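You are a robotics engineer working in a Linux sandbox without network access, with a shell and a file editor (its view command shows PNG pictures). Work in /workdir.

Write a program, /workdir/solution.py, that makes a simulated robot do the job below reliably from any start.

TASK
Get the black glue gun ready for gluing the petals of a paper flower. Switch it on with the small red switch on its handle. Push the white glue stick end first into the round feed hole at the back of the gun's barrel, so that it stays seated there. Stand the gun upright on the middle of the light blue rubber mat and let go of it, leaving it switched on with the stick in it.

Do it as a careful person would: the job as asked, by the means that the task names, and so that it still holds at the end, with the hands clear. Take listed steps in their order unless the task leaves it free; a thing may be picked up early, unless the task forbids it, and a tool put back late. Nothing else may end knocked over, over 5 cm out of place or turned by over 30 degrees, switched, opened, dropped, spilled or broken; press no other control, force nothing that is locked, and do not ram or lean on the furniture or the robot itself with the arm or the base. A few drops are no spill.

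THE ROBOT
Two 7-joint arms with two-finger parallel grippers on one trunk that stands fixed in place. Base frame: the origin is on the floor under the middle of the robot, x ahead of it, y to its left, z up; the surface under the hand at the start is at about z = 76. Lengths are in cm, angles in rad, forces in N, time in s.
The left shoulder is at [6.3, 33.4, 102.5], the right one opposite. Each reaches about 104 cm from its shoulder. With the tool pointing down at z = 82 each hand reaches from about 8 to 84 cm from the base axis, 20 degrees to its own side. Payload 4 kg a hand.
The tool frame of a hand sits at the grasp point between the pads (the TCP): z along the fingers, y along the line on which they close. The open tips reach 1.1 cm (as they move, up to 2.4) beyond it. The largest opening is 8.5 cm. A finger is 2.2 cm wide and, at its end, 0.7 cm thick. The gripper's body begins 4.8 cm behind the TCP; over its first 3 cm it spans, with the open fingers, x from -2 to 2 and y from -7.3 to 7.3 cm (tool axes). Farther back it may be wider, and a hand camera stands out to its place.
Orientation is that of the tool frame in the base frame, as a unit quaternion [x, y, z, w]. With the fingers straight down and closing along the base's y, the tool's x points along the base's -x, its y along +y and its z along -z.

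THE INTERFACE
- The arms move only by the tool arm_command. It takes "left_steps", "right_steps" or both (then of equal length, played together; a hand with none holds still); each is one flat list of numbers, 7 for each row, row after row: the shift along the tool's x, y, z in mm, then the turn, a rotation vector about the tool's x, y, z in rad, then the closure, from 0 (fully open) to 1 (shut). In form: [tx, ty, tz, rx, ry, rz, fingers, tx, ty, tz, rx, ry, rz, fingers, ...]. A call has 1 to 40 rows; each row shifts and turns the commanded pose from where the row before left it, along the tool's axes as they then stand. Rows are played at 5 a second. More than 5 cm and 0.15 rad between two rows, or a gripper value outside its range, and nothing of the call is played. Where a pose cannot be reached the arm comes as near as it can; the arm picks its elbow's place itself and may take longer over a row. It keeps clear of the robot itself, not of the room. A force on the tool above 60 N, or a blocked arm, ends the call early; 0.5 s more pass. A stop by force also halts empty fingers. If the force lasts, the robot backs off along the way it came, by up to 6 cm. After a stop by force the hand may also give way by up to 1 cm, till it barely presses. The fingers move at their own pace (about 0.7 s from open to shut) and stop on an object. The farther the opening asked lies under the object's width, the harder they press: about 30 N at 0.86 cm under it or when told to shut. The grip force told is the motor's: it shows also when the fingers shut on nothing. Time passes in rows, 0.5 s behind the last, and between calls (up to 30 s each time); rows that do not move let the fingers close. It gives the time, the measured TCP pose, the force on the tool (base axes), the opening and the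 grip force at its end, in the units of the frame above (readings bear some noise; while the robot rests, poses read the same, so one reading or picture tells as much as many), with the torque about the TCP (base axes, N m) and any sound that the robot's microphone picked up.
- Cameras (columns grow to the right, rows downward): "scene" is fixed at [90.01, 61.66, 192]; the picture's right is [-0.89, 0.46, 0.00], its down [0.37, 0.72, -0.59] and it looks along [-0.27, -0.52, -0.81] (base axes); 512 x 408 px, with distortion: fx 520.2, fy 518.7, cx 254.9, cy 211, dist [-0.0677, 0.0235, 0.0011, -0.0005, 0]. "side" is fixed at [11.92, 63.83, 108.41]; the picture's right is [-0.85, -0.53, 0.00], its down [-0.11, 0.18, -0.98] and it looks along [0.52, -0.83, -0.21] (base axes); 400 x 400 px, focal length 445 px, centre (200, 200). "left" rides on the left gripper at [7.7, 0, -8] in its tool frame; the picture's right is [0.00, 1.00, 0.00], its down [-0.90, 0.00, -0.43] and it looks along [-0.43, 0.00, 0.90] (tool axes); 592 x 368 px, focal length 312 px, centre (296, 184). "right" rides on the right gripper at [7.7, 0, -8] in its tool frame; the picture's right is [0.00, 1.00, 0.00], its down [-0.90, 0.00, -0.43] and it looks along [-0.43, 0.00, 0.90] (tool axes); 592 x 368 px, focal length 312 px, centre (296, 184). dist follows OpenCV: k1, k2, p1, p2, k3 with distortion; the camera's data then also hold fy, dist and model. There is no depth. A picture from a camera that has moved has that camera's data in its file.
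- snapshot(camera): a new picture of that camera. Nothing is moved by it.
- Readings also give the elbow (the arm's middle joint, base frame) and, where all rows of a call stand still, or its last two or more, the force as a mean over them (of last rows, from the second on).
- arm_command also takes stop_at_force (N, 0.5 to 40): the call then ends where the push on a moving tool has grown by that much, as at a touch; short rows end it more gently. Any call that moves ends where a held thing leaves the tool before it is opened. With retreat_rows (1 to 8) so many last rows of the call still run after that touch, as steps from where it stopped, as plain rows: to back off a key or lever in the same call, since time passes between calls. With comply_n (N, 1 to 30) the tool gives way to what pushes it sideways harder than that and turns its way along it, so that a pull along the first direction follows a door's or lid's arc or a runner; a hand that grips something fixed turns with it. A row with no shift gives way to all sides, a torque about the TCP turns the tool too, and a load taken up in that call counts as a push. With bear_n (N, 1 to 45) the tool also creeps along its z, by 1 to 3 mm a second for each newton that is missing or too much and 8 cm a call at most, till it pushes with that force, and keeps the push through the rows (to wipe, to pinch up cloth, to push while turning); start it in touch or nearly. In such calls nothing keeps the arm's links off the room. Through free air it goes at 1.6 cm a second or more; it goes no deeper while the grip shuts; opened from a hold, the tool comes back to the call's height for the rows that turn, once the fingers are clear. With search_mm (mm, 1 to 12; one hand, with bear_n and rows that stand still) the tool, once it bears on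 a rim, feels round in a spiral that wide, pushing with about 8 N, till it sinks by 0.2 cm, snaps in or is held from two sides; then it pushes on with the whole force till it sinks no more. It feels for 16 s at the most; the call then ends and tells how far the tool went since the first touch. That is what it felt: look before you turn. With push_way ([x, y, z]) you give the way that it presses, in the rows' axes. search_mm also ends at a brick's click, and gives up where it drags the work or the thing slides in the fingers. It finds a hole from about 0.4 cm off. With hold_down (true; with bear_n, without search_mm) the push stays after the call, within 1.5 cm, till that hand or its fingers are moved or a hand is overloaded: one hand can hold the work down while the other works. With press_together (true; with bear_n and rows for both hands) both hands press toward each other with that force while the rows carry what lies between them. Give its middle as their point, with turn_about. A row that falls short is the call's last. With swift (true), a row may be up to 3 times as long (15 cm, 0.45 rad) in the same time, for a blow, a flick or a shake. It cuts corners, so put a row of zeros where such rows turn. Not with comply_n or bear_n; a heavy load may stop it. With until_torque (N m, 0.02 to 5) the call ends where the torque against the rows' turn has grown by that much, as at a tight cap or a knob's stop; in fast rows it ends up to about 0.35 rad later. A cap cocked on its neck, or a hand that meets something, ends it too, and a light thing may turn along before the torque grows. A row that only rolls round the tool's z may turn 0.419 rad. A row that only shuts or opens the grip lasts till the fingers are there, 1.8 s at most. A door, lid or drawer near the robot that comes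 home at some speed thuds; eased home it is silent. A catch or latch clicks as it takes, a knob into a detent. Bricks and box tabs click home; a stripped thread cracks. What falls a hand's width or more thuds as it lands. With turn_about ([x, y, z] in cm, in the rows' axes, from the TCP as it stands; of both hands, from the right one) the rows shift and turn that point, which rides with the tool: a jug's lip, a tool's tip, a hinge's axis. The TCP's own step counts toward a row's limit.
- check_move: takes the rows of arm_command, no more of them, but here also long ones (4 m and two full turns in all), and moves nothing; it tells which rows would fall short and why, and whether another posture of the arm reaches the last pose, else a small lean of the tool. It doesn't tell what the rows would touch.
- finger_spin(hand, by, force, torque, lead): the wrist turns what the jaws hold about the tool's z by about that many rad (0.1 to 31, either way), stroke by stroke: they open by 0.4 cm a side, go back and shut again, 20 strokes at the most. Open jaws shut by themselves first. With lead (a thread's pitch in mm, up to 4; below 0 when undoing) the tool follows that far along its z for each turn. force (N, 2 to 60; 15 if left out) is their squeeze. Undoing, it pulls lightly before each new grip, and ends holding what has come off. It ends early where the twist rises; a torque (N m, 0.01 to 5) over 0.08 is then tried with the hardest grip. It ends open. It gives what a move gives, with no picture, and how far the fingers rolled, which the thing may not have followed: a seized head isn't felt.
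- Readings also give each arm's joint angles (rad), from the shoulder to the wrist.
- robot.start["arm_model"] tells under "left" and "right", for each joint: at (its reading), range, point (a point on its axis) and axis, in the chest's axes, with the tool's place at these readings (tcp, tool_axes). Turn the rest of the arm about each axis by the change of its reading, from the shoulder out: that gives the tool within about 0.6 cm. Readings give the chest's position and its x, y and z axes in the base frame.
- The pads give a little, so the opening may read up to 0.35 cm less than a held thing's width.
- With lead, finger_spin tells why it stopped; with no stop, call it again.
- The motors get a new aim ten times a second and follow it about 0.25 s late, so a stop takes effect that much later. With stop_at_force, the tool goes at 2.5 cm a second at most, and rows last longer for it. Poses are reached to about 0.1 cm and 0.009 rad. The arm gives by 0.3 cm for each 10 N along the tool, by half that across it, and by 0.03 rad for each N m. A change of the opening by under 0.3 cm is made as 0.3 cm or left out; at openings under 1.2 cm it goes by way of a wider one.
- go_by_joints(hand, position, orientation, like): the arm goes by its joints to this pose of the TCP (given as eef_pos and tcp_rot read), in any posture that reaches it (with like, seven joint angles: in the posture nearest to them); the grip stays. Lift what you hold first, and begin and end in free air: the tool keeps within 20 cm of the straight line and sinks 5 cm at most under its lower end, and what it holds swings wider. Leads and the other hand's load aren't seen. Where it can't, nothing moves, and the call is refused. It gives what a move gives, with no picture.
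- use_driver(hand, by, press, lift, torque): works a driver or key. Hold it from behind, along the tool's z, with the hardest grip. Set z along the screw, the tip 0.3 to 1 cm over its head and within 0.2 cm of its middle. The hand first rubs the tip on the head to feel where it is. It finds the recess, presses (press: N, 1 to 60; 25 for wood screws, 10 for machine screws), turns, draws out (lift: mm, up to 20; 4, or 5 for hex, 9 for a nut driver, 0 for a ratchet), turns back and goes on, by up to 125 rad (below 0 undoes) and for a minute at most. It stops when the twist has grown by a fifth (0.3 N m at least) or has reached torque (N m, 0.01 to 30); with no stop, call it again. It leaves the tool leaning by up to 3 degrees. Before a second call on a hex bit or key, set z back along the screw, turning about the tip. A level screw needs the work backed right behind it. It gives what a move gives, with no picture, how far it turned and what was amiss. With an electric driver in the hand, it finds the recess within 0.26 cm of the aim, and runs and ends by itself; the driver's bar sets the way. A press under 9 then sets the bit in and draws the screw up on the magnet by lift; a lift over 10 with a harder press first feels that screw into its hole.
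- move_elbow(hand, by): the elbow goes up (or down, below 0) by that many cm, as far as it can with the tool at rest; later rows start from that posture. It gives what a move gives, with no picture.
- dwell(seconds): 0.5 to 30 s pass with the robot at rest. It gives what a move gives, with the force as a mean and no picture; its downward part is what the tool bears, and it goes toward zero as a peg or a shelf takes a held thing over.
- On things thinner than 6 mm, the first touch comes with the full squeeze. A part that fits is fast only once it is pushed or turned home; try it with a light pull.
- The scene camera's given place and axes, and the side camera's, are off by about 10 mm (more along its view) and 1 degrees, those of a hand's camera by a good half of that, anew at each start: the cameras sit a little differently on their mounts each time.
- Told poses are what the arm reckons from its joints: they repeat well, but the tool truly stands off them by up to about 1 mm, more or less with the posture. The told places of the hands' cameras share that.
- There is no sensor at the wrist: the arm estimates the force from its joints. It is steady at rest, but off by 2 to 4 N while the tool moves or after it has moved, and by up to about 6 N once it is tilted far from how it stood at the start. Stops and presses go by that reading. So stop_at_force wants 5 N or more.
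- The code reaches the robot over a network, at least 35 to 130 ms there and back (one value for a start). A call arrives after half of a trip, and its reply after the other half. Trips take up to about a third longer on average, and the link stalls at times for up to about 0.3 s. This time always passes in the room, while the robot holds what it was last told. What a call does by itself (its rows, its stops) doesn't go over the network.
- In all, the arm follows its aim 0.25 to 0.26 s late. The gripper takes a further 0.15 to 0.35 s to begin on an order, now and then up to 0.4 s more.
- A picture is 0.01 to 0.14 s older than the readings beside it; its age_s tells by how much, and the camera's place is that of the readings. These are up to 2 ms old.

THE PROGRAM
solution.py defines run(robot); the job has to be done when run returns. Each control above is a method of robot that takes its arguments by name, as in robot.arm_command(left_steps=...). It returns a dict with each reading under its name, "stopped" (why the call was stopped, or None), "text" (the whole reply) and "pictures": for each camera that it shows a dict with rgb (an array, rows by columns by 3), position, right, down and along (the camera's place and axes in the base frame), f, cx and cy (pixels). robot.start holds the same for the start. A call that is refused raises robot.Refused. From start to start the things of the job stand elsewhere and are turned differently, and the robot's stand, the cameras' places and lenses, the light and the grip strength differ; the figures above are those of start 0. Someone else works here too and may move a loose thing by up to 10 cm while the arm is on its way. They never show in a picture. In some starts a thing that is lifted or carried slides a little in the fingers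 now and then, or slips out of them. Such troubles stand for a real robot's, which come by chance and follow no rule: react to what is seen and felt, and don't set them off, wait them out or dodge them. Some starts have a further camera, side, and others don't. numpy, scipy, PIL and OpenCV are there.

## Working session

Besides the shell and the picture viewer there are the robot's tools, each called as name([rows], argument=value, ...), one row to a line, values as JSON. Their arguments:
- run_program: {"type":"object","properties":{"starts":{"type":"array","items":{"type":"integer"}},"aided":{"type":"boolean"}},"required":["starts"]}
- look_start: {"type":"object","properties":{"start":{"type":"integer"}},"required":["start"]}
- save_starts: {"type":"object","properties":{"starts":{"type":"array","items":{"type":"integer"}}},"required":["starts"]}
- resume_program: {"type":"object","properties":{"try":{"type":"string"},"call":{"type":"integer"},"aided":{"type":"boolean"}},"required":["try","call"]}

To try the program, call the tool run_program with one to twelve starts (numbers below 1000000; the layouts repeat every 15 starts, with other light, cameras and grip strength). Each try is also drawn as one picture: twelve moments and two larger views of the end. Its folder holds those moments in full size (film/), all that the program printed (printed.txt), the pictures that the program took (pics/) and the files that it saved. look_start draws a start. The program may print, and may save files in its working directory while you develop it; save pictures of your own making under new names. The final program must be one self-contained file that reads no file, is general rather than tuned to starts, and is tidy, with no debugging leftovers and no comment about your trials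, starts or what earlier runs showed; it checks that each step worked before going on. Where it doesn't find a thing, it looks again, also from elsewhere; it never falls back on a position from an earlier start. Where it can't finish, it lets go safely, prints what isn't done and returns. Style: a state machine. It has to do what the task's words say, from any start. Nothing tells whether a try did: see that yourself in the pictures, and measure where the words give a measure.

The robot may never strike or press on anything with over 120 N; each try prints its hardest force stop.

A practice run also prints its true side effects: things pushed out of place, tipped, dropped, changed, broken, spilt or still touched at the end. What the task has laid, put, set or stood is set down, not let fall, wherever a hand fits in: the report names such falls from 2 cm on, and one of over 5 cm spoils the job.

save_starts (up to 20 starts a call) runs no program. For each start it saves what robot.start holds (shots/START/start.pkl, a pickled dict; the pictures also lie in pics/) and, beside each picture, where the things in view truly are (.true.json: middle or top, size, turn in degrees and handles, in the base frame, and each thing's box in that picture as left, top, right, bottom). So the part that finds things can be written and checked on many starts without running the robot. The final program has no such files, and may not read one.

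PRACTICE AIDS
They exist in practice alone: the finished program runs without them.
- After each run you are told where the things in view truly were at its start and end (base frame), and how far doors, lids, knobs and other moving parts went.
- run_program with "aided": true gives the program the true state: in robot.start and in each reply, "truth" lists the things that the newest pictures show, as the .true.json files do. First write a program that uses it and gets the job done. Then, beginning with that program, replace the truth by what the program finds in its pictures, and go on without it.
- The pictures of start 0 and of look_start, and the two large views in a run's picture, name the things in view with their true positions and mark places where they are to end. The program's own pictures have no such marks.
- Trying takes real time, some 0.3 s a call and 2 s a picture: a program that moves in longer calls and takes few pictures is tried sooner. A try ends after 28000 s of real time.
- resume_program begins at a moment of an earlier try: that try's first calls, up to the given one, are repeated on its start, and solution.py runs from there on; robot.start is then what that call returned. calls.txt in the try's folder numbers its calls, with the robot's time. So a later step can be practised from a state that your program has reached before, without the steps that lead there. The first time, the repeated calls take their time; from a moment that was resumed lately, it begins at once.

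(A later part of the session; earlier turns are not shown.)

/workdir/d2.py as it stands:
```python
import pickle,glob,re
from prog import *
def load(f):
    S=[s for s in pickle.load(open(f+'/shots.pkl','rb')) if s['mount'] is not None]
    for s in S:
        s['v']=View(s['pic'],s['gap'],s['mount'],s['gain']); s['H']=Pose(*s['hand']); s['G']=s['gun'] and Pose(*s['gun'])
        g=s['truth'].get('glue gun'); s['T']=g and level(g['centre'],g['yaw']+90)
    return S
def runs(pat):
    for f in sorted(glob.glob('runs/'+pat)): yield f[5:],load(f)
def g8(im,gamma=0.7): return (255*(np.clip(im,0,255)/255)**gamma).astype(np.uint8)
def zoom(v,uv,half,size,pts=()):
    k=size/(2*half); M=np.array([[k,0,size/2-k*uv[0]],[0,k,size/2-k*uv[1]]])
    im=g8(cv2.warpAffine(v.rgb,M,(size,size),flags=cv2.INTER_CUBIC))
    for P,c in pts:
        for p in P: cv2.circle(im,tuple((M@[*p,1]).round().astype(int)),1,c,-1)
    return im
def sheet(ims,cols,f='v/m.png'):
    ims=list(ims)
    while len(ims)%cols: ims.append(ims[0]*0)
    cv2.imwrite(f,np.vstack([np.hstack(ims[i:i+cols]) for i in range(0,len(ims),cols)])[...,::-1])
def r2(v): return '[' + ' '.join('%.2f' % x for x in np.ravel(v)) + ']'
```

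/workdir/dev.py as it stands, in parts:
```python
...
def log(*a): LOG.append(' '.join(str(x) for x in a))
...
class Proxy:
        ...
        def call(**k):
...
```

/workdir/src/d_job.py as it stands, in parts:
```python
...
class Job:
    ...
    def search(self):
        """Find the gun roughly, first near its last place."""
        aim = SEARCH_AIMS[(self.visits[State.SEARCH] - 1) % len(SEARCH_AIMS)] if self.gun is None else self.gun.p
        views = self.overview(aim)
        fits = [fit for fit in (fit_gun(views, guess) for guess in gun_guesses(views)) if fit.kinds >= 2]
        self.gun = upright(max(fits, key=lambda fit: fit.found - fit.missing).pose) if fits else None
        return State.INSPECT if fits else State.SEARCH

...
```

run_program(starts=[64,65,68,66,72,74], aided=true)

```text
start 64: the program ran to its end; ended at 597 s after 303 calls; force stops 0; side effects: none; picture: runs/025_start64/film.png
truly, at the start (base frame, cm): glue gun switch middle [60.0, -11.9, 79.7], turned to -12.0 degrees (shut -12.0, open 12.0); hot glue stick middle [60.0, 2.0, 76.5], turned 0.0 degrees; glue gun's feed hole top [66.8, -12.5, 84.8], turned -82.0 degrees; glue gun middle [64.2, -12.9, 82.1], turned -82.0 degrees; silicone drip mat middle [61.2, 17.2, 76.1], turned -30.0 degrees; glue gun trigger middle [66.0, -12.7, 79.5], turned to -0.0 degrees (shut 0.0, open 18.0); glue gun cord middle [60.1, -36.0, 76.8]; wire stand middle [71.2, -11.9, 76.6], turned to 0.8 degrees (shut 0.0, open 95.0)
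truly, at the end (base frame, cm): glue gun switch middle [60.1, 12.9, 79.8], turned to 12.0 degrees (shut -12.0, open 12.0); hot glue stick middle [61.2, 15.8, 88.2], turned 8.0 degrees; glue gun's feed hole top [60.7, 19.7, 84.9], turned 9.0 degrees; glue gun middle [61.1, 17.2, 82.2], turned 9.0 degrees; silicone drip mat middle [61.2, 17.2, 76.1], turned -30.0 degrees; crepe petal middle [56.7, 48.2, 76.1], its own corners [[54.1, 47.0, 76.2], [58.1, 46.1, 76.2], [58.7, 49.7, 76.2], [54.6, 50.2, 76.1]], 100% lying open; crepe petal middle [57.8, 54.2, 76.2], its own corners [[55.8, 52.2, 76.2], [59.8, 52.8, 76.1], [59.1, 56.2, 76.1], [55.2, 55.3, 76.2]], 100% lying open; wire stand middle [60.1, 23.6, 76.7], turned to 20.5 degrees (shut 0.0, open 95.0); crepe petal middle [55.4, 61.2, 76.1], its own corners [[54.1, 58.7, 76.2], [57.7, 60.4, 76.2], [56.1, 63.6, 76.2], [52.6, 61.5, 76.2]], 100% lying open; glue gun trigger middle [60.8, 18.9, 79.6], turned to -0.0 degrees (shut 0.0, open 18.0); glue gun cord middle [66.5, -29.3, 76.8]; crepe petal middle [67.9, 47.8, 76.2], its own corners [[66.0, 45.7, 76.2], [70.0, 46.5, 76.1], [69.1, 49.9, 76.1], [65.3, 48.7, 76.2]], 100% lying open
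truly, parts that move: glue gun switch turns from -12 (shut) to 12 (open) degrees: -12 at the start, -12 to 12 on the way, 12 at the end; glue gun trigger turns from 0 (shut) to 18 (open) degrees: -0 at the start, -0 to -0 on the way, -0 at the end; wire stand turns from 0 (shut) to 95 (open) degrees: 0.8 at the start, 0.4 to 20.5 on the way, 20.5 at the end; pliers handle turns from 0 (shut) to 24 (open) degrees: 12 at the start, 12 to 12 on the way, 12 at the end
FAULTS ['drop_stage', 'drop_stick', 'gun4', 'mat', 'stick']
stage: the gun has slid in the fingers
pick: the stick is no longer where it was
pick: the stick has slid in the fingers
place: the gun is no longer where it was
The glue gun is on, loaded and standing on its mat.

start 65: the program ran to its end; ended at 400 s after 216 calls; force stops 0; side effects: none; picture: runs/025_start65/film.png
truly, at the start (base frame, cm): hot glue stick middle [55.0, -13.0, 76.5], turned 0.0 degrees; glue gun's feed hole top [77.3, -24.4, 84.8], turned -131.0 degrees; glue gun middle [75.4, -22.7, 82.1], turned -131.0 degrees; silicone drip mat middle [49.6, 14.9, 76.1], turned 35.0 degrees; crepe petal middle [68.7, 8.6, 76.1], its own corners [[67.4, 11.1, 76.2], [66.8, 7.1, 76.2], [70.3, 6.7, 76.2], [70.5, 10.8, 76.2]], 100% lying open; crepe petal middle [51.7, 33.2, 76.1], its own corners [[49.1, 32.0, 76.2], [53.1, 31.1, 76.2], [53.7, 34.7, 76.2], [49.6, 35.2, 76.1]], 100% lying open; bamboo skewer middle [35.0, 35.0, 76.1], turned -90.0 degrees; magenta paper flower middle [85.6, -2.4, 79.3], turned -90.0 degrees; crepe petal middle [62.9, 32.8, 76.2], its own corners [[61.0, 30.7, 76.2], [65.0, 31.5, 76.1], [64.1, 34.9, 76.1], [60.2, 33.7, 76.2]], 100% lying open; pink paper flower middle [87.5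, 3.9, 79.2], turned -90.0 degrees; crepe petal middle [52.8, 39.2, 76.2], its own corners [[50.8, 37.2, 76.2], [54.8, 37.8, 76.1], [54.1, 41.2, 76.1], [50.2, 40.3, 76.2]], 100% lying open
truly, at the end (base frame, cm): glue gun switch middle [47.8, 10.8, 79.8], turned to 12.0 degrees (shut -12.0, open 12.0); hot glue stick middle [49.7, 13.5, 88.1], turned 0.0 degrees; glue gun's feed hole top [49.7, 17.4, 84.8], turned -3.0 degrees; glue gun middle [49.6, 14.8, 82.1], turned -3.0 degrees; silicone drip mat middle [49.6, 14.9, 76.1], turned 35.0 degrees; bamboo skewer middle [35.0, 35.0, 76.1], turned -90.0 degrees; crepe petal middle [50.4, 46.2, 76.1], its own corners [[49.1, 43.7, 76.2], [52.7, 45.4, 76.2], [51.0, 48.6, 76.2], [47.6, 46.5, 76.2]], 100% lying open; crepe petal middle [52.8, 39.2, 76.2], its own corners [[50.8, 37.2, 76.2], [54.8, 37.8, 76.1], [54.1, 41.2, 76.1], [50.2, 40.3, 76.2]], 100% lying open; crepe petal middle [51.7, 33.2, 76.1], its own corners [[49.1, 32.0, 76.2], [53.1, 31.1, 76.2], [53.7, 34.7, 76.2], [49.6, 35.2, 76.1]], 100% lying open; glue gun cord middle [55.9, -38.0, 76.8]; crepe petal middle [54.2, 52.7, 76.1], its own corners [[51.7, 51.4, 76.2], [55.7, 50.8, 76.2], [56.1, 54.2, 76.2], [52.0, 54.5, 76.1]], 100% lying open; wire stand middle [50.0, 21.7, 76.6], turned to 0.3 degrees (shut 0.0, open 95.0); glue gun trigger middle [49.7, 16.5, 79.5], turned to -0.0 degrees (shut 0.0, open 18.0); crepe petal middle [61.3, 45.6, 76.1], its own corners [[59.1, 43.8, 76.2], [63.2, 43.9, 76.2], [62.8, 47.5, 76.2], [58.8, 47.0, 76.1]], 100% lying open; crepe petal middle [62.9, 32.8, 76.2], its own corners [[61.0, 30.7, 76.2], [65.0, 31.5, 76.1], [64.1, 34.9, 76.1], [60.2, 33.7, 76.2]], 100% lying open; crepe petal middle [64.2, 39.4,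 76.1], its own corners [[61.5, 38.6, 76.2], [65.3, 37.2, 76.2], [66.4, 40.6, 76.2], [62.4, 41.6, 76.2]], 100% lying open
truly, parts that move: glue gun trigger turns from 0 (shut) to 18 (open) degrees: -0 at the start, -0 to -0 on the way, -0 at the end; pliers handle turns from 0 (shut) to 24 (open) degrees: 12 at the start, 12 to 12 on the way, 12 at the end; wire stand turns from 0 (shut) to 95 (open) degrees: 0.8 at the start, 0.3 to 1.5 on the way, 0.3 at the end; glue gun switch turns from -12 (shut) to 12 (open) degrees: -12 at the start, -12 to 12 on the way, 12 at the end
FAULTS ['drop_stick', 'gun2', 'last_mat', 'stick']
switch: the gun is no longer where it was
pick: the stick is no longer where it was
pick: the stick has slid in the fingers
The glue gun is on, loaded and standing on its mat.

start 68: the program ran to its end; ended at 520 s after 254 calls; force stops 0; side effects: none; picture: runs/025_start68/film.png
truly, at the start (base frame, cm): hot glue stick middle [55.0, -3.0, 76.5], turned 0.0 degrees; glue gun's feed hole top [71.0, -12.3, 84.8], turned 91.0 degrees; glue gun middle [73.6, -12.2, 82.1], turned 91.0 degrees; silicone drip mat middle [55.8, 18.4, 76.1], turned -57.0 degrees; crepe petal middle [68.7, 18.6, 76.1], its own corners [[67.4, 21.1, 76.2], [66.8, 17.1, 76.2], [70.3, 16.7, 76.2], [70.5, 20.8, 76.2]], 100% lying open
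truly, at the end (base frame, cm): glue gun switch middle [52.6, 14.9, 79.8], turned to 12.0 degrees (shut -12.0, open 12.0); hot glue stick middle [54.5, 17.3, 88.2], turned 7.0 degrees; glue gun's feed hole top [56.0, 20.9, 85.0], turned -18.0 degrees; glue gun middle [55.3, 18.4, 82.3], turned -18.0 degrees; silicone drip mat middle [55.8, 18.4, 76.1], turned -57.0 degrees; crepe petal middle [51.7, 43.2, 76.1], its own corners [[49.1, 42.0, 76.2], [53.1, 41.1, 76.2], [53.7, 44.7, 76.2], [49.6, 45.2, 76.1]], 100% lying open; crepe petal middle [52.8, 49.2, 76.2], its own corners [[50.8, 47.2, 76.2], [54.8, 47.8, 76.1], [54.1, 51.2, 76.1], [50.2, 50.3, 76.2]], 100% lying open; glue gun cord middle [50.1, -26.0, 76.8]; crepe petal middle [50.4, 56.2, 76.1], its own corners [[49.1, 53.7, 76.2], [52.7, 55.4, 76.2], [51.0, 58.6, 76.2], [47.6, 56.5, 76.2]], 100% lying open; glue gun trigger middle [56.0, 19.9, 79.7], turned to -0.0 degrees (shut 0.0, open 18.0); wire stand middle [57.8, 24.9, 76.7], turned to 0.4 degrees (shut 0.0, open 95.0); crepe petal middle [62.9, 42.8, 76.2], its own corners [[61.0, 40.7, 76.2], [65.0, 41.5, 76.1], [64.1, 44.9, 76.1], [60.3, 43.7, 76.2]], 100% lying open; crepe petal middle [64.2, 49.4, 76.1], its own corners [[61.5, 48.6, 76.2], [65.3, 47.2, 76.2], [66.4, 50.6, 76.2], [62.4, 51.6, 76.2]], 100% lying open; crepe petal middle [54.2, 62.7, 76.1], its own corners [[51.7, 61.4, 76.2], [55.7, 60.8, 76.2], [56.1, 64.2, 76.2], [52.0, 64.5, 76.1]], 100% lying open; crepe petal middle [61.3, 55.6, 76.1], its own corners [[59.1, 53.8, 76.2], [63.2, 53.9, 76.2], [62.8, 57.5, 76.2], [58.8, 57.0, 76.1]], 100% lying open
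truly, parts that move: wire stand turns from 0 (shut) to 95 (open) degrees: 0.9 at the start, 0 to 6.5 on the way, 0.4 at the end; glue gun trigger turns from 0 (shut) to 18 (open) degrees: -0 at the start, -0 to -0 on the way, -0 at the end; pliers handle turns from 0 (shut) to 24 (open) degrees: 12 at the start, 12 to 12 on the way, 12 at the end; glue gun switch turns from -12 (shut) to 12 (open) degrees: -12 at the start, -12 to 12 on the way, 12 at the end
FAULTS ['drop_place', 'drop_stage', 'drop_stick', 'gun4', 'mat']
stage: the gun has slid in the fingers
pick: the stick has slid in the fingers
place: the gun has slid in the fingers
place: the gun is no longer where it was
The glue gun is on, loaded and standing on its mat.

start 66: the program ran to its end; ended at 473 s after 230 calls; force stops 0; side effects: none; picture: runs/025_start66/film.png
truly, at the start (base frame, cm): hot glue stick middle [75.0, -8.0, 76.5], turned 0.0 degrees; glue gun's feed hole top [90.0, -13.2, 84.8], turned 76.0 degrees; glue gun middle [92.5, -13.8, 82.1], turned 76.0 degrees; silicone drip mat middle [70.7, 8.8, 76.1], turned -91.0 degrees
truly, at the end (base frame, cm): glue gun switch middle [72.8, 4.8, 79.8], turned to 12.0 degrees (shut -12.0, open 12.0); hot glue stick middle [71.5, 7.7, 88.1], turned 72.0 degrees; glue gun's feed hole top [68.7, 10.3, 84.8], turned 50.0 degrees; glue gun middle [70.7, 8.7, 82.1], turned 50.0 degrees; silicone drip mat middle [70.7, 8.8, 76.1], turned -91.0 degrees; bamboo skewer middle [55.0, 40.0, 76.1], turned -90.0 degrees
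truly, parts that move: wire stand turns from 0 (shut) to 95 (open) degrees: 0.3 at the start, 0.2 to 2.1 on the way, 2.1 at the end; glue gun trigger turns from 0 (shut) to 18 (open) degrees: -0 at the start, -0 to -0 on the way, -0 at the end; pliers handle turns from 0 (shut) to 24 (open) degrees: 12 at the start, 12 to 12 on the way, 12 at the end; glue gun switch turns from -12 (shut) to 12 (open) degrees: -12 at the start, -12 to 12 on the way, 12 at the end
FAULTS ['drop_stick2', 'last_mat', 'stick']
pick: the stick is no longer where it was
feed: the stick has slid in the fingers
The glue gun is on, loaded and standing on its mat.

start 72: the program ran to its end; ended at 2117 s after 1119 calls; force stops 0; side effects: none; picture: runs/025_start72/film.png
truly, at the start (base frame, cm): glue gun switch middle [75.6, -18.6, 79.7], turned to -12.0 degrees (shut -12.0, open 12.0); hot glue stick middle [70.0, -8.0, 76.5], turned 0.0 degrees; glue gun's feed hole top [82.3, -18.8, 84.8], turned -77.0 degrees; glue gun middle [79.8, -19.3, 82.1], turned -77.0 degrees; silicone drip mat middle [67.6, 20.7, 76.1], turned 157.0 degrees; bamboo skewer middle [50.0, 40.0, 76.1], turned -90.0 degrees; crepe petal middle [66.7, 38.2, 76.1], its own corners [[64.1, 37.0, 76.2], [68.1, 36.1, 76.2], [68.7, 39.7, 76.2], [64.6, 40.2, 76.1]], 100% lying open
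truly, at the end (base frame, cm): glue gun switch middle [52.4, -4.6, 79.5], turned to 12.0 degrees (shut -12.0, open 12.0); hot glue stick middle [53.2, 0.2, 76.5], turned -34.0 degrees; glue gun's feed hole top [53.8, 2.2, 84.5], turned 0.0 degrees; glue gun middle [53.9, -0.4, 81.9], turned 0.0 degrees; silicone drip mat middle [67.6, 20.7, 76.1], turned 157.0 degrees; bamboo skewer middle [50.0, 40.0, 76.1], turned -90.0 degrees; crepe petal middle [66.7, 38.2, 76.1], its own corners [[64.1, 37.0, 76.2], [68.1, 36.1, 76.2], [68.7, 39.7, 76.2], [64.6, 40.2, 76.1]], 100% lying open; crepe petal middle [65.4, 51.2, 76.1], its own corners [[64.1, 48.7, 76.2], [67.7, 50.4, 76.2], [66.0, 53.6, 76.2], [62.6, 51.5, 76.2]], 100% lying open; crepe petal middle [67.8, 44.2, 76.2], its own corners [[65.8, 42.2, 76.2], [69.8, 42.8, 76.1], [69.1, 46.2, 76.1], [65.2, 45.3, 76.2]], 100% lying open; glue gun cord middle [69.8, -42.2, 76.8]
truly, parts that move: glue gun switch turns from -12 (shut) to 12 (open) degrees: -12 at the start, -12 to 12 on the way, 12 at the end; glue gun trigger turns from 0 (shut) to 18 (open) degrees: -0 at the start, -0 to -0 on the way, -0 at the end; pliers handle turns from 0 (shut) to 24 (open) degrees: 12 at the start, 12 to 12 on the way, 12 at the end; wire stand turns from 0 (shut) to 95 (open) degrees: 0.8 at the start, 0.8 to 46.2 on the way, 46.2 at the end
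FAULTS ['drop_place', 'drop_stage', 'gun4', 'mat']
stage: the gun has slid in the fingers
pick: the stick is not in sight
pick: the stick is not in sight
pick: the stick is not in sight
pick: the stick is not in sight
pick: the stick is not in sight
pick: the stick is not in sight
pick: the stick is not in sight
pick: the stick is not in sight
pick: the stick is not in sight
pick: the stick is not in sight
pick: the stick is not in sight
pick: the stick is not in sight
pick: the stick is not in sight
pick: the stick is not in sight
Not done: seating the stick, standing the gun on the mat

start 74: the program ran to its end; ended at 451 s after 222 calls; force stops 0; side effects: none; picture: runs/025_start74/film.png
truly, at the start (base frame, cm): glue gun switch middle [83.5, -19.8, 79.7], turned to -12.0 degrees (shut -12.0, open 12.0); hot glue stick middle [75.0, -3.0, 76.5], turned 0.0 degrees; glue gun's feed hole top [76.8, -18.7, 84.8], turned 95.0 degrees; glue gun middle [79.3, -18.5, 82.1], turned 95.0 degrees; silicone drip mat middle [68.2, 23.3, 76.1], turned -1.0 degrees
truly, at the end (base frame, cm): glue gun switch middle [70.0, 19.2, 79.8], turned to 12.0 degrees (shut -12.0, open 12.0); hot glue stick middle [69.7, 22.3, 88.3], turned 27.0 degrees; glue gun's feed hole top [68.2, 25.8, 85.0], turned 27.0 degrees; glue gun middle [69.5, 23.5, 82.3], turned 27.0 degrees; silicone drip mat middle [69.8, 23.9, 76.1], turned -12.0 degrees; wire stand middle [66.6, 29.9, 76.7], turned to 0.2 degrees (shut 0.0, open 95.0); glue gun trigger middle [68.8, 25.1, 79.7], turned to -0.0 degrees (shut 0.0, open 18.0)
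truly, parts that move: glue gun switch turns from -12 (shut) to 12 (open) degrees: -12 at the start, -12 to 12 on the way, 12 at the end; wire stand turns from 0 (shut) to 95 (open) degrees: 0.7 at the start, 0.2 to 8.1 on the way, 0.2 at the end; glue gun trigger turns from 0 (shut) to 18 (open) degrees: -0 at the start, -0 to -0 on the way, -0 at the end; pliers handle turns from 0 (shut) to 24 (open) degrees: 12 at the start, 12 to 12 on the way, 12 at the end
FAULTS ['drop_place', 'gun3', 'last_stick']
hold: the gun is no longer where it was
The glue gun is on, loaded and standing on its mat.
```

```bash
cd /workdir; f=runs/025_start72; awk '/^== stage/{c++} /^== switch/{exit} c>=1' $f/log.txt | grep -v 'snap\|fit_gun' | cut -c1-170 | head -60; echo; f=runs/025_start74; awk '/^== place/{c++} c>=1' $f/log.txt | grep -v 'snap\|fit_gun' | cut -c1-170 | head -40
cat > t1.py <<'E'
from d2 import *
S=load('runs/025_start72')
last=None
for s in S[:45]:
    t=s['truth'].get('hot glue stick'); c=(t['centre'],t['yaw'])
    if c!=last: print(s['call'],s['state'],c)
    last=c
E
python3 t1.py
```

```text
== stage call 46 t 76
   #47 78.0 r n1  [75.46 -25.62 97.94] F [2.1, 0.0, -2.6] gap 6.51 
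   #48 84.1 r n27  [72.87 -20.73 90.18] F [-0.1, 1.6, -2.6] gap 6.51 
  . gun_is_at (np.True_, [('ring', 0.26), ('rocker', 0.2)])
   #50 88.7 r n20 10 [77.79 -19.57 81.50] F [-0.1, 2.2, -2.7] gap 6.51 
   #51 90.2 r n1  [77.78 -19.61 81.51] F [0.0, 1.2, -2.5] gap 2.92 
   #52 91.4 r n3  [77.75 -19.52 85.22] F [0.3, 1.8, -4.0] gap 3.0 
!!  FAULT drop_stage
   #53 92.5 r n1  [77.70 -19.52 85.09] F [0.3, 1.4, -2.2] gap 3.48 
   #54 93.7 r n1  [77.71 -19.54 85.12] F [0.7, 1.1, -1.9] gap 2.59 
!!  stage Setback('the gun has slid in the fingers')
 = cpu 0.2 gun ('[79.61 -19.08]', 14) err [0.13 0.09 0.00] [0.00 0.00 -0.29] tilt 1 stand 0.8 on False loaded False stick [70.10 -7.90 90.00] mat [67.60 20.80 68.00]
== recover call 54 t 94
   #55 94.7 r n8 5 [77.73 -19.54 85.10] F [0.6, 1.4, -1.5] gap 2.59 STOP stopped in row 2 (right hand): the force on the tool changed
   #56 95.8 r n7 6 [77.78 -19.50 85.10] F [2.1, 0.9, -2.7] gap 2.59 STOP stopped in row 3 (right hand): the force on the tool changed
   #57 97.1 r n1  [77.80 -19.50 85.06] F [-0.1, 1.6, -1.5] gap 3.43 
   #58 98.5 r n1  [77.81 -19.50 85.07] F [-0.1, 1.6, -1.4] gap 5.91 
   #59 99.7 r n3  [72.90 -20.71 93.69] F [0.5, 1.5, -2.2] gap 5.91 
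 = cpu 0.0 gun ('[79.61 -19.08]', 14) err [0.04 0.12 0.00] [0.00 0.00 -0.29] tilt 1 stand 0.8 on False loaded False stick [70.10 -7.90 90.00] mat [67.60 20.80 68.00]
== inspect call 59 t 100
   #60 105.5 r n26  [72.00 -11.42 98.74] F [-1.4, 2.4, -1.7] gap 8.53 
   #62 106.9 r n4  [73.02 -17.41 98.28] F [1.5, 1.8, -2.3] gap 8.53 
   #64 108.1 r n3  [72.97 -17.37 107.01] F [1.5, 0.4, -2.9] gap 8.53 
   #65 121.1 r JOINTS  [74.41 -25.50 106.98] F [1.1, -0.3, -2.6] gap 8.53 
   #66 122.6 r n5  [75.41 -25.53 97.92] F [1.2, -1.6, -1.5] gap 8.53 
 = cpu 0.8 gun ('[79.38 -18.95]', 15) err [-0.15 0.30 0.00] [0.00 0.00 1.11] tilt 1 stand 2.0 on False loaded False stick [70.10 -7.90 90.00] mat [67.60 20.80 68.00]
== stage call 67 t 123
   #68 124.9 r n1  [75.39 -25.57 97.94] F [1.5, -1.2, -3.0] gap 6.51 
   #69 126.1 r n3  [74.43 -25.49 107.04] F [0.0, -1.2, -2.0] gap 6.51 
   #70 135.4 r JOINTS  [72.66 -20.73 106.99] F [0.0, 2.4, -2.8] gap 6.51 
   #71 137.3 r n6  [72.73 -20.84 90.22] F [1.5, 1.5, -3.5] gap 6.51 
  . gun_is_at (np.True_, [('ring', 0.25), ('rocker', 0.25)])
   #73 141.9 r n20 10 [77.52 -19.35 81.58] F [0.6, 2.4, -2.7] gap 6.51 
   #74 143.3 r n1  [77.49 -19.34 81.65] F [-0.5, 0.9, -1.3] gap 2.92 
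   #75 144.4 r n3  [77.51 -19.48 84.98] F [0.8, 0.3, -4.1] gap 2.92 
   #76 145.8 r n4  [74.01 -17.13 85.22] F [1.3, 0.0, -2.5] gap 3.08 
   #77 147.1 r n4  [70.58 -14.70 85.24] F [0.7, 0.4, 0.3] gap 3.08 
   #78 148.4 r n4  [67.31 -12.34 85.19] F [3.4, -1.4, 4.6] gap 3.08 
   #79 149.8 r n4  [63.81 -9.72 85.19] F [4.5, -0.2, 1.1] gap 3.08 
   #80 151.2 r n4  [60.62 -7.34 85.19] F [4.1, -2.6, 5.5] gap 3.08 
   #81 152.6 r n4  [57.34 -4.59 85.19] F [3.8, -2.1, 4.3] gap 3.08 
   #82 153.9 r n4  [53.87 -1.84 85.10] F [1.8, 2.1, 5.8] gap 3.08 
   #83 154.9 r n8 5 [53.84 -1.84 85.01] F [1.6, 0.7, -3.7] gap 3.08 STOP stopped in row 2 (right hand): the force on the tool changed
   #84 155.9 r n7 6 [53.88 -1.80 85.03] F [1.0, 0.2, -3.4] gap 3.08 STOP stopped in row 2 (right hand): the force on the tool changed
   #85 157.1 r n1  [53.88 -1.79 85.04] F [1.3, 0.3, -1.2] gap 3.89 
   #86 158.2 r n1  [53.89 -1.79 85.05] F [1.3, 0.3, -1.3] gap 6.37 
   #87 159.3 r n3  [54.00 -6.76 93.77] F [1.4, 0.3, -3.7] gap 6.37 
 = cpu 0.4 gun ('[53.86 0.11]', 90) err [0.61 0.02 0.00] [0.00 0.00 -1.63] tilt 2 stand 2.0 on False loaded False stick [70.10 -7.90 90.00] mat [67.60 20.80 68.00]
== inspect call 87 t 159
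   #88 163.1 r n16  [45.72 7.25 98.08] F [-0.1, 1.3, 0.3] gap 8.53 
   #90 164.9 r n6  [45.44 -1.14 98.12] F [1.6, 0.5, -2.8] gap 8.53 
   #92 166.7 r n6  [51.02 -7.96 97.21] F [-0.3, -1.1, -2.1] gap 8.53 
 = cpu 1.5 gun ('[53.70 -0.38]', 92) err [0.12 0.20 0.00] [0.00 0.00 0.32] tilt 2 stand 46.1 on False loaded False stick [70.10 -7.90 90.00] mat [67.60 20.80 68.00]

== place call 167 t 326
   #168 328.8 l n1  [69.15 23.15 97.06] F [-0.4, -0.1, -0.6] gap 6.49 
   #169 331.1 l n4  [60.25 24.39 106.98] F [-0.6, -0.2, 0.8] gap 6.49 
   #170 344.9 l JOINTS  [53.52 12.61 107.03] F [0.7, -1.8, -1.6] gap 6.49 
   #171 347.0 l n7  [53.42 12.62 89.73] F [0.2, -1.6, -1.3] gap 6.49 
  . gun_is_at (np.True_, [('nozzle', 0.17)])
   #173 351.7 l n20 10 [53.90 6.17 82.05] F [0.6, -2.6, -0.6] gap 6.49 
   #174 353.2 l n1  [53.88 6.19 82.07] F [0.2, -2.7, -0.1] gap 3.08 
   #175 354.2 l n2  [53.71 6.22 84.27] F [0.9, -1.5, -3.2] gap 3.08 
!!  FAULT drop_place
   #176 355.7 l n1  [53.66 6.21 84.28] F [0.9, -1.2, -0.3] gap 3.61 
   #177 356.9 l n1  [53.66 6.19 84.29] F [0.6, -0.9, -0.5] gap 3.08 
   #178 358.3 l n4  [55.55 10.03 84.29] F [-0.7, -2.5, -1.1] gap 3.08 
   #179 359.7 l n4  [57.24 13.77 84.30] F [0.6, -3.0, -0.2] gap 3.08 
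   #180 361.1 l n4  [58.87 17.40 84.30] F [0.5, -3.0, 2.8] gap 3.08 
   #181 362.5 l n4  [60.69 21.09 84.29] F [0.0, -3.0, 3.5] gap 3.08 
   #182 363.9 l n4  [62.53 24.60 84.29] F [0.1, -2.9, 2.0] gap 3.08 
   #183 365.4 l n4  [64.37 28.21 84.29] F [-1.4, -3.8, 2.4] gap 3.08 
   #184 366.5 l n5 5 [64.34 28.28 84.31] F [-0.3, -0.3, 1.9] gap 3.08 STOP stopped in row 3 (left hand): the force on the tool changed 
   #185 367.7 l n4 6 [64.39 28.13 84.28] F [2.3, -1.9, 1.4] gap 3.08 STOP stopped in row 3 (left hand): the force on the tool changed 
   #186 368.9 l n1  [64.35 28.23 84.29] F [1.4, -0.6, 0.3] gap 3.91 
   #187 370.3 l n1  [64.35 28.23 84.29] F [1.3, -0.6, 0.2] gap 6.39 
   #188 371.5 l n3  [60.26 33.37 91.90] F [2.1, -1.2, -0.2] gap 6.39 
 = cpu 0.7 gun ('[68.19 23.30]', 128) err [0.14 0.02 0.00] [0.00 0.00 -1.15] tilt 0 stand 0.3 on True loaded True stick [75.19 -3.06 -88.78] mat [68.20 23.20 88.00]
== inspect call 188 t 372
   #189 373.9 l n9  [59.08 30.47 101.64] F [1.2, -0.9, 1.0] gap 8.51 
   #191 375.1 l n2  [58.99 30.51 106.94] F [0.7, -2.0, 0.0] gap 8.51 
   #192 390.2 l JOINTS  [57.55 21.29 106.95] F [1.0, -0.1, 1.7] gap 8.51 
   #193 391.6 l n4  [57.59 21.43 101.85] F [0.0, 0.8, 1.7] gap 8.51 
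   #195 393.7 l n6  [62.71 13.32 100.93] F [0.3, 2.4, 0.5] gap 8.51 
  . fit_outline whiteness share 0.74 shift [-0.14 -0.16 0.18] turn [0.02 1.46 2.84] at [69.18 22.40 88.12]
 = cpu 1.4 gun ('[68.24 23.32]', 129) err [0.13 -0.02 0.00] [0.00 0.00 0.27] tilt 0 stand 0.3 on True loaded True stick [75.19 -3.06 -88.78] mat [68.20 23.20 88.00]
== check call 196 t 394
   #197 397.2 l n7  [69.08 23.18 97.00] F [-0.3, -0.8, 0.1] gap 8.51 
  . find_mat [69.80 24.00 78.00]
 = cpu 0.8 gun ('[68.24 23.32]', 129) err [0.13 -0.02 0.00] [0.00 0.00 0.27] tilt 0 stand 0.3 on True loaded True stick [75.19 -3.06 -88.78] mat [69.80 24.00 78.00]
== place call 198 t 397
   #199 399.7 l n1  [69.07 23.13 96.97] F [-0.7, -0.6, 0.2] gap 6.51 
   #200 401.2 l n4  [60.10 24.62 107.02] F [0.1, 0.3, -0.6] gap 6.51 
   #201 410.9 l JOINTS  [60.28 33.16 107.04] F [0.6, -1.7, -0.7] gap 6.51 
3 survey ([70.0, -8.0, 76.5], 0.0)
89 inspect ([53.2, 0.2, 76.5], -34.0)
```

```bash
cd /workdir; cat > gp.py <<'E'
import glob,re,sys
for f in sorted(sum([glob.glob('runs/'+p+'/log.txt') for p in sys.argv[1:]],[])):
    T=open(f).read()
    for m in re.finditer(r'== (stage|place) call.*?\n = ',T,re.S):
        L=m.group(0).split('\n'); i=[k for k,l in enumerate(L) if re.search(r' n\d+ 10 ',l)]
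        if not i: continue
        rows=[]; 
        for l in L[i[0]+1:]:
            if 'FAULT' in l: rows.append('FLT'); continue
            q=re.search(r' n\d+ (\d*) \[\S+ \S+ (\S+)\] F \[\S+ \S+ (\S+)\] gap (\S+)',l)
            if not q: continue
            z,fz,g=map(float,q.groups()[1:])
            if not rows: z0,f0,g0=z,fz,g; rows.append('g%.2f'%g); continue
            if q.group(1): rows.append('| dz%.1f'%(z-z0)); break
            rows.append('%.1f'%(fz-f0)+('(%+.2f)'%(g-g0) if abs(g-g0)>0.005 else ''))
        print(f[5:-8].replace('start',''),m.group(1)[0],' '.join(rows))
E
python3 gp.py '022*' '023*' '024*' '025*'
```

```text
022_102 s g2.88 -4.6(+0.04) -4.1(+0.04) -3.8(+0.04) -2.5(+0.04) -5.2(+0.04) -2.7(+0.04) -4.2(+0.04) -4.7(+0.04) | dz2.9
022_102 p g3.08 -2.4 -2.8 -3.5 -3.7 -1.4 -4.3 | dz0.4
022_103 s g3.08 -1.9 -4.0 -3.3 -3.2 -3.6 -5.2 -4.5 -3.3 | dz0.2
022_103 p g3.08 -4.6 -2.8 -1.0 -2.0 -0.7 -1.9 -1.1 | dz0.3
022_105 s g2.91 -3.8 -3.0 -2.8 -3.1 -2.2 -2.1 -3.0 -2.7 | dz0.1
022_105 p g3.07 -2.0 -2.0 -0.7 -2.2 -2.9 -2.2 | dz0.3
022_107 s g2.93 -0.6(-0.32) 1.5(-0.32) 2.7(-0.32) 4.2(-0.32) 3.0(-0.32) 6.2(-0.32) 8.2(-0.32) | dz3.4
022_107 s g2.93 -3.1 -1.7 -2.5 | dz0.0
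022_107 p g3.07 -3.4 -4.5 -2.8 -3.6 -2.8 -1.8 -1.3 | dz0.2
022_108 s g2.90 -3.8 -4.4 -6.3 -2.1 -4.1 -4.9 -4.3 -3.7 | dz0.2
022_108 p g3.08 -1.9(-0.04) -1.4(-0.04) -1.5(-0.04) -2.5(-0.04) -1.9(-0.04) -2.4(-0.04) | dz2.5
022_109 s g2.92 -3.2 -2.7 0.2(-0.27) 2.9(-0.27) 5.3(-0.32) 7.1(-0.32) | dz3.4
022_109 p g3.08 -5.3 -3.6 -3.4 -2.7 -3.3 -4.0 -2.7 -2.9 -3.8 | dz0.3
023_46 s g2.91 -2.8 -1.7 -2.2 -1.5 -3.3 -2.8 -2.6 -3.2 -2.7 | dz0.1
023_46 s g2.91 -3.2 -2.3 | dz0.7
023_46 p g3.07 -2.7 -2.1 -1.0 -1.9 -2.0 -2.8 | dz0.3
023_47 s g2.88 -5.8 FLT -1.5(+0.49) -1.8(-0.28)
023_47 s g2.93 -3.8 -2.3 -0.6 -1.8 -1.2 0.2 0.2 | dz0.3
023_47 p g3.08 -4.5 -1.8 -1.7 -2.4 -2.2 -2.8 | dz0.3
023_48 s g2.92 -1.9 0.0 FLT 2.3(+0.51) 0.7(+0.16) -3.3(+0.16) -1.4(+0.16) -1.9(+0.16) -2.4(+0.16) -3.3(+0.16) -3.5(+0.16) | dz3.3
023_48 s g2.87 -3.6 -3.0 -2.5 -4.1(+0.05) | dz0.1
023_48 p g3.08 -2.5 -2.1 -0.5 0.8 -1.6 -1.4 -1.9 -0.7 0.4 | dz0.3
023_51 s g3.08 0.1 0.1 -1.5 -1.1 FLT -0.2(+0.52) 0.4(-0.04)
023_51 s g3.08 -1.0 -1.8 -1.3 -1.0 -0.7 -1.2 0.1 | dz0.2
023_51 p g3.08 -2.0 -0.8 -3.0 -2.5 -3.0 | dz0.4
023_52 s g2.88 -2.2 -3.0 -1.7 -2.9 -3.5 -3.3 -2.8 -1.6 | dz0.0
023_52 p g3.08 -4.4 -4.5 -3.3 -3.3 -3.2 -4.1 -1.7 | dz0.5
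023_55 s g2.91 -3.3(-0.03)
023_55 s g2.88 -4.2 -3.0 -3.9 -4.0 -4.0(+0.03) -4.3(+0.03) -3.7(+0.03) -3.8(+0.03) -3.9(+0.03) | dz0.1
023_56 s g2.90 -3.0 -3.1 FLT 1.4(+0.53) 3.7(-2.90)
023_56 s g2.90 -1.4 -2.7 -0.8 -0.5 0.5 -0.1 -1.2 -0.7 | dz0.0
023_56 p g3.07 -5.9 -3.2 -1.5 -4.2 -4.4 -3.1 -1.4 -5.3 -3.9 | dz0.4
023_56 p g3.07 -3.8 -3.5 -2.3 | dz0.4
023_59 s g3.08 -2.4 -2.6 -4.3 -2.4 -5.0 -3.3 -1.1 -2.9 | dz0.1
023_59 p g3.08 -2.1 -4.5 -4.6 -2.2 -2.5 -4.4 -5.3 | dz0.3
024_48 s g2.92 -2.4 -0.9 -1.1 -0.2 -2.0 -4.3 -2.6 -1.0 | dz0.0
024_48 p g3.08 -2.2 -2.9 -2.0 -3.4 -1.7 -3.5 | dz0.5
024_55 s g2.88 -2.0 -2.4 -3.3 -3.2 -2.8 -2.6 -2.7 -2.7 -2.7 | dz0.1
024_55 p g3.07 -4.4 -3.1 -6.5 -3.0 -2.7 -3.5 | dz0.3
024_60 s g2.93 -4.8 -3.9 -4.9 -3.8 -2.5 -3.1 -4.4 -4.2 | dz0.1
024_60 p g3.07 -1.8 -1.9 -0.7 -2.5 -3.5 -3.2 | dz0.3
024_60 p g3.07 -4.6 -4.5 | dz0.2
024_64 s g2.92 -2.3 -1.5 -2.4 FLT 0.6(+0.52) 1.5(-0.09)
024_64 s g2.88 -3.5 -2.9(+0.04) -2.3(+0.04) -3.1(+0.04) -0.9(+0.04) | dz0.1
024_64 s g2.92 -2.8 -2.7 -1.9 -1.1 -1.3 -1.5 | dz0.0
024_64 p g3.08 -2.6 -2.8 -2.3 | dz0.4
024_64 p g3.08 -2.7 -1.3 -2.6 | dz0.3
024_65 s g2.96 3.3(-0.40)
024_65 s g2.92 -1.6(-0.23)
024_65 s g2.92 -4.2 -4.0 -4.9 -4.2 -3.9 -3.9 -4.0 -4.2 -2.4 | dz0.1
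024_65 p g3.09 -3.6 -2.5 FLT 0.3(+0.50) 2.4(-3.09)
024_68 s g3.08 -3.8 -3.4 -3.5 -3.8 -3.1 -1.7
024_68 s g3.08 -2.6 -3.5 -2.0 | dz0.1
025_64 s g2.92 -5.6 -3.9 -5.0 FLT -2.9(+0.52) -2.4(-0.04)
025_64 s g2.92 -1.8 -2.0 -2.6 -2.4 -1.8 | dz0.1
025_64 s g2.92 -3.3 -3.2 -4.0 -3.2 -3.9 | dz0.1
025_64 p g3.08 -4.0 -3.7 -3.3 -2.9 -3.3 -2.3 -3.0 -3.1 | dz0.4
025_64 p g3.08 -2.6 -0.5 -1.7 | dz0.3
025_65 s g2.92 -2.0 -3.7 -2.7 -2.1 -3.2 -4.4 -4.2 -3.4 -2.7 | dz0.1
025_65 p g3.09 -4.2 -3.6 -3.6 -3.3 -3.3 -3.2 -4.4 -4.4 | dz0.3
025_66 s g3.08 -3.5 -2.9 -2.4 -3.9 -3.6 -3.2 -1.9 -3.4 -2.6 -3.1 | dz0.2
025_66 p g3.08 -2.6 -2.5 -3.4 -2.2 -2.9 | dz0.3
025_68 s g3.08 -2.4 -1.9 -2.8 -3.0 -3.8 FLT -0.9(+0.52) -0.8(-0.04)
025_68 s g2.93 -3.2 -2.8 -1.9 -1.8 | dz0.2
025_68 p g3.08 -4.4 -4.1 FLT -1.7(+0.52) -1.5(-0.13)
025_68 p g3.08 -3.7 -3.7 -2.0 -3.1 -3.2 | dz0.4
025_72 s g2.92 -1.5(+0.08) FLT 0.3(+0.56) 0.6(-0.33)
025_72 s g2.92 -2.8 -1.2(+0.16) 1.6(+0.16) 5.9(+0.16) 2.4(+0.16) 6.8(+0.16) 5.6(+0.16) 7.1(+0.16) | dz3.4
025_74 s g3.08 -2.3 -1.9 -3.9 -2.0 -3.6 -4.8 -4.5 -5.6 | dz0.2
025_74 p g3.08 -3.1 FLT -0.2(+0.53) -0.4 -1.0 -0.1 2.9 3.6 2.1 2.5 | dz2.2
025_74 p g3.08 -2.6 -2.7 | dz0.3
```

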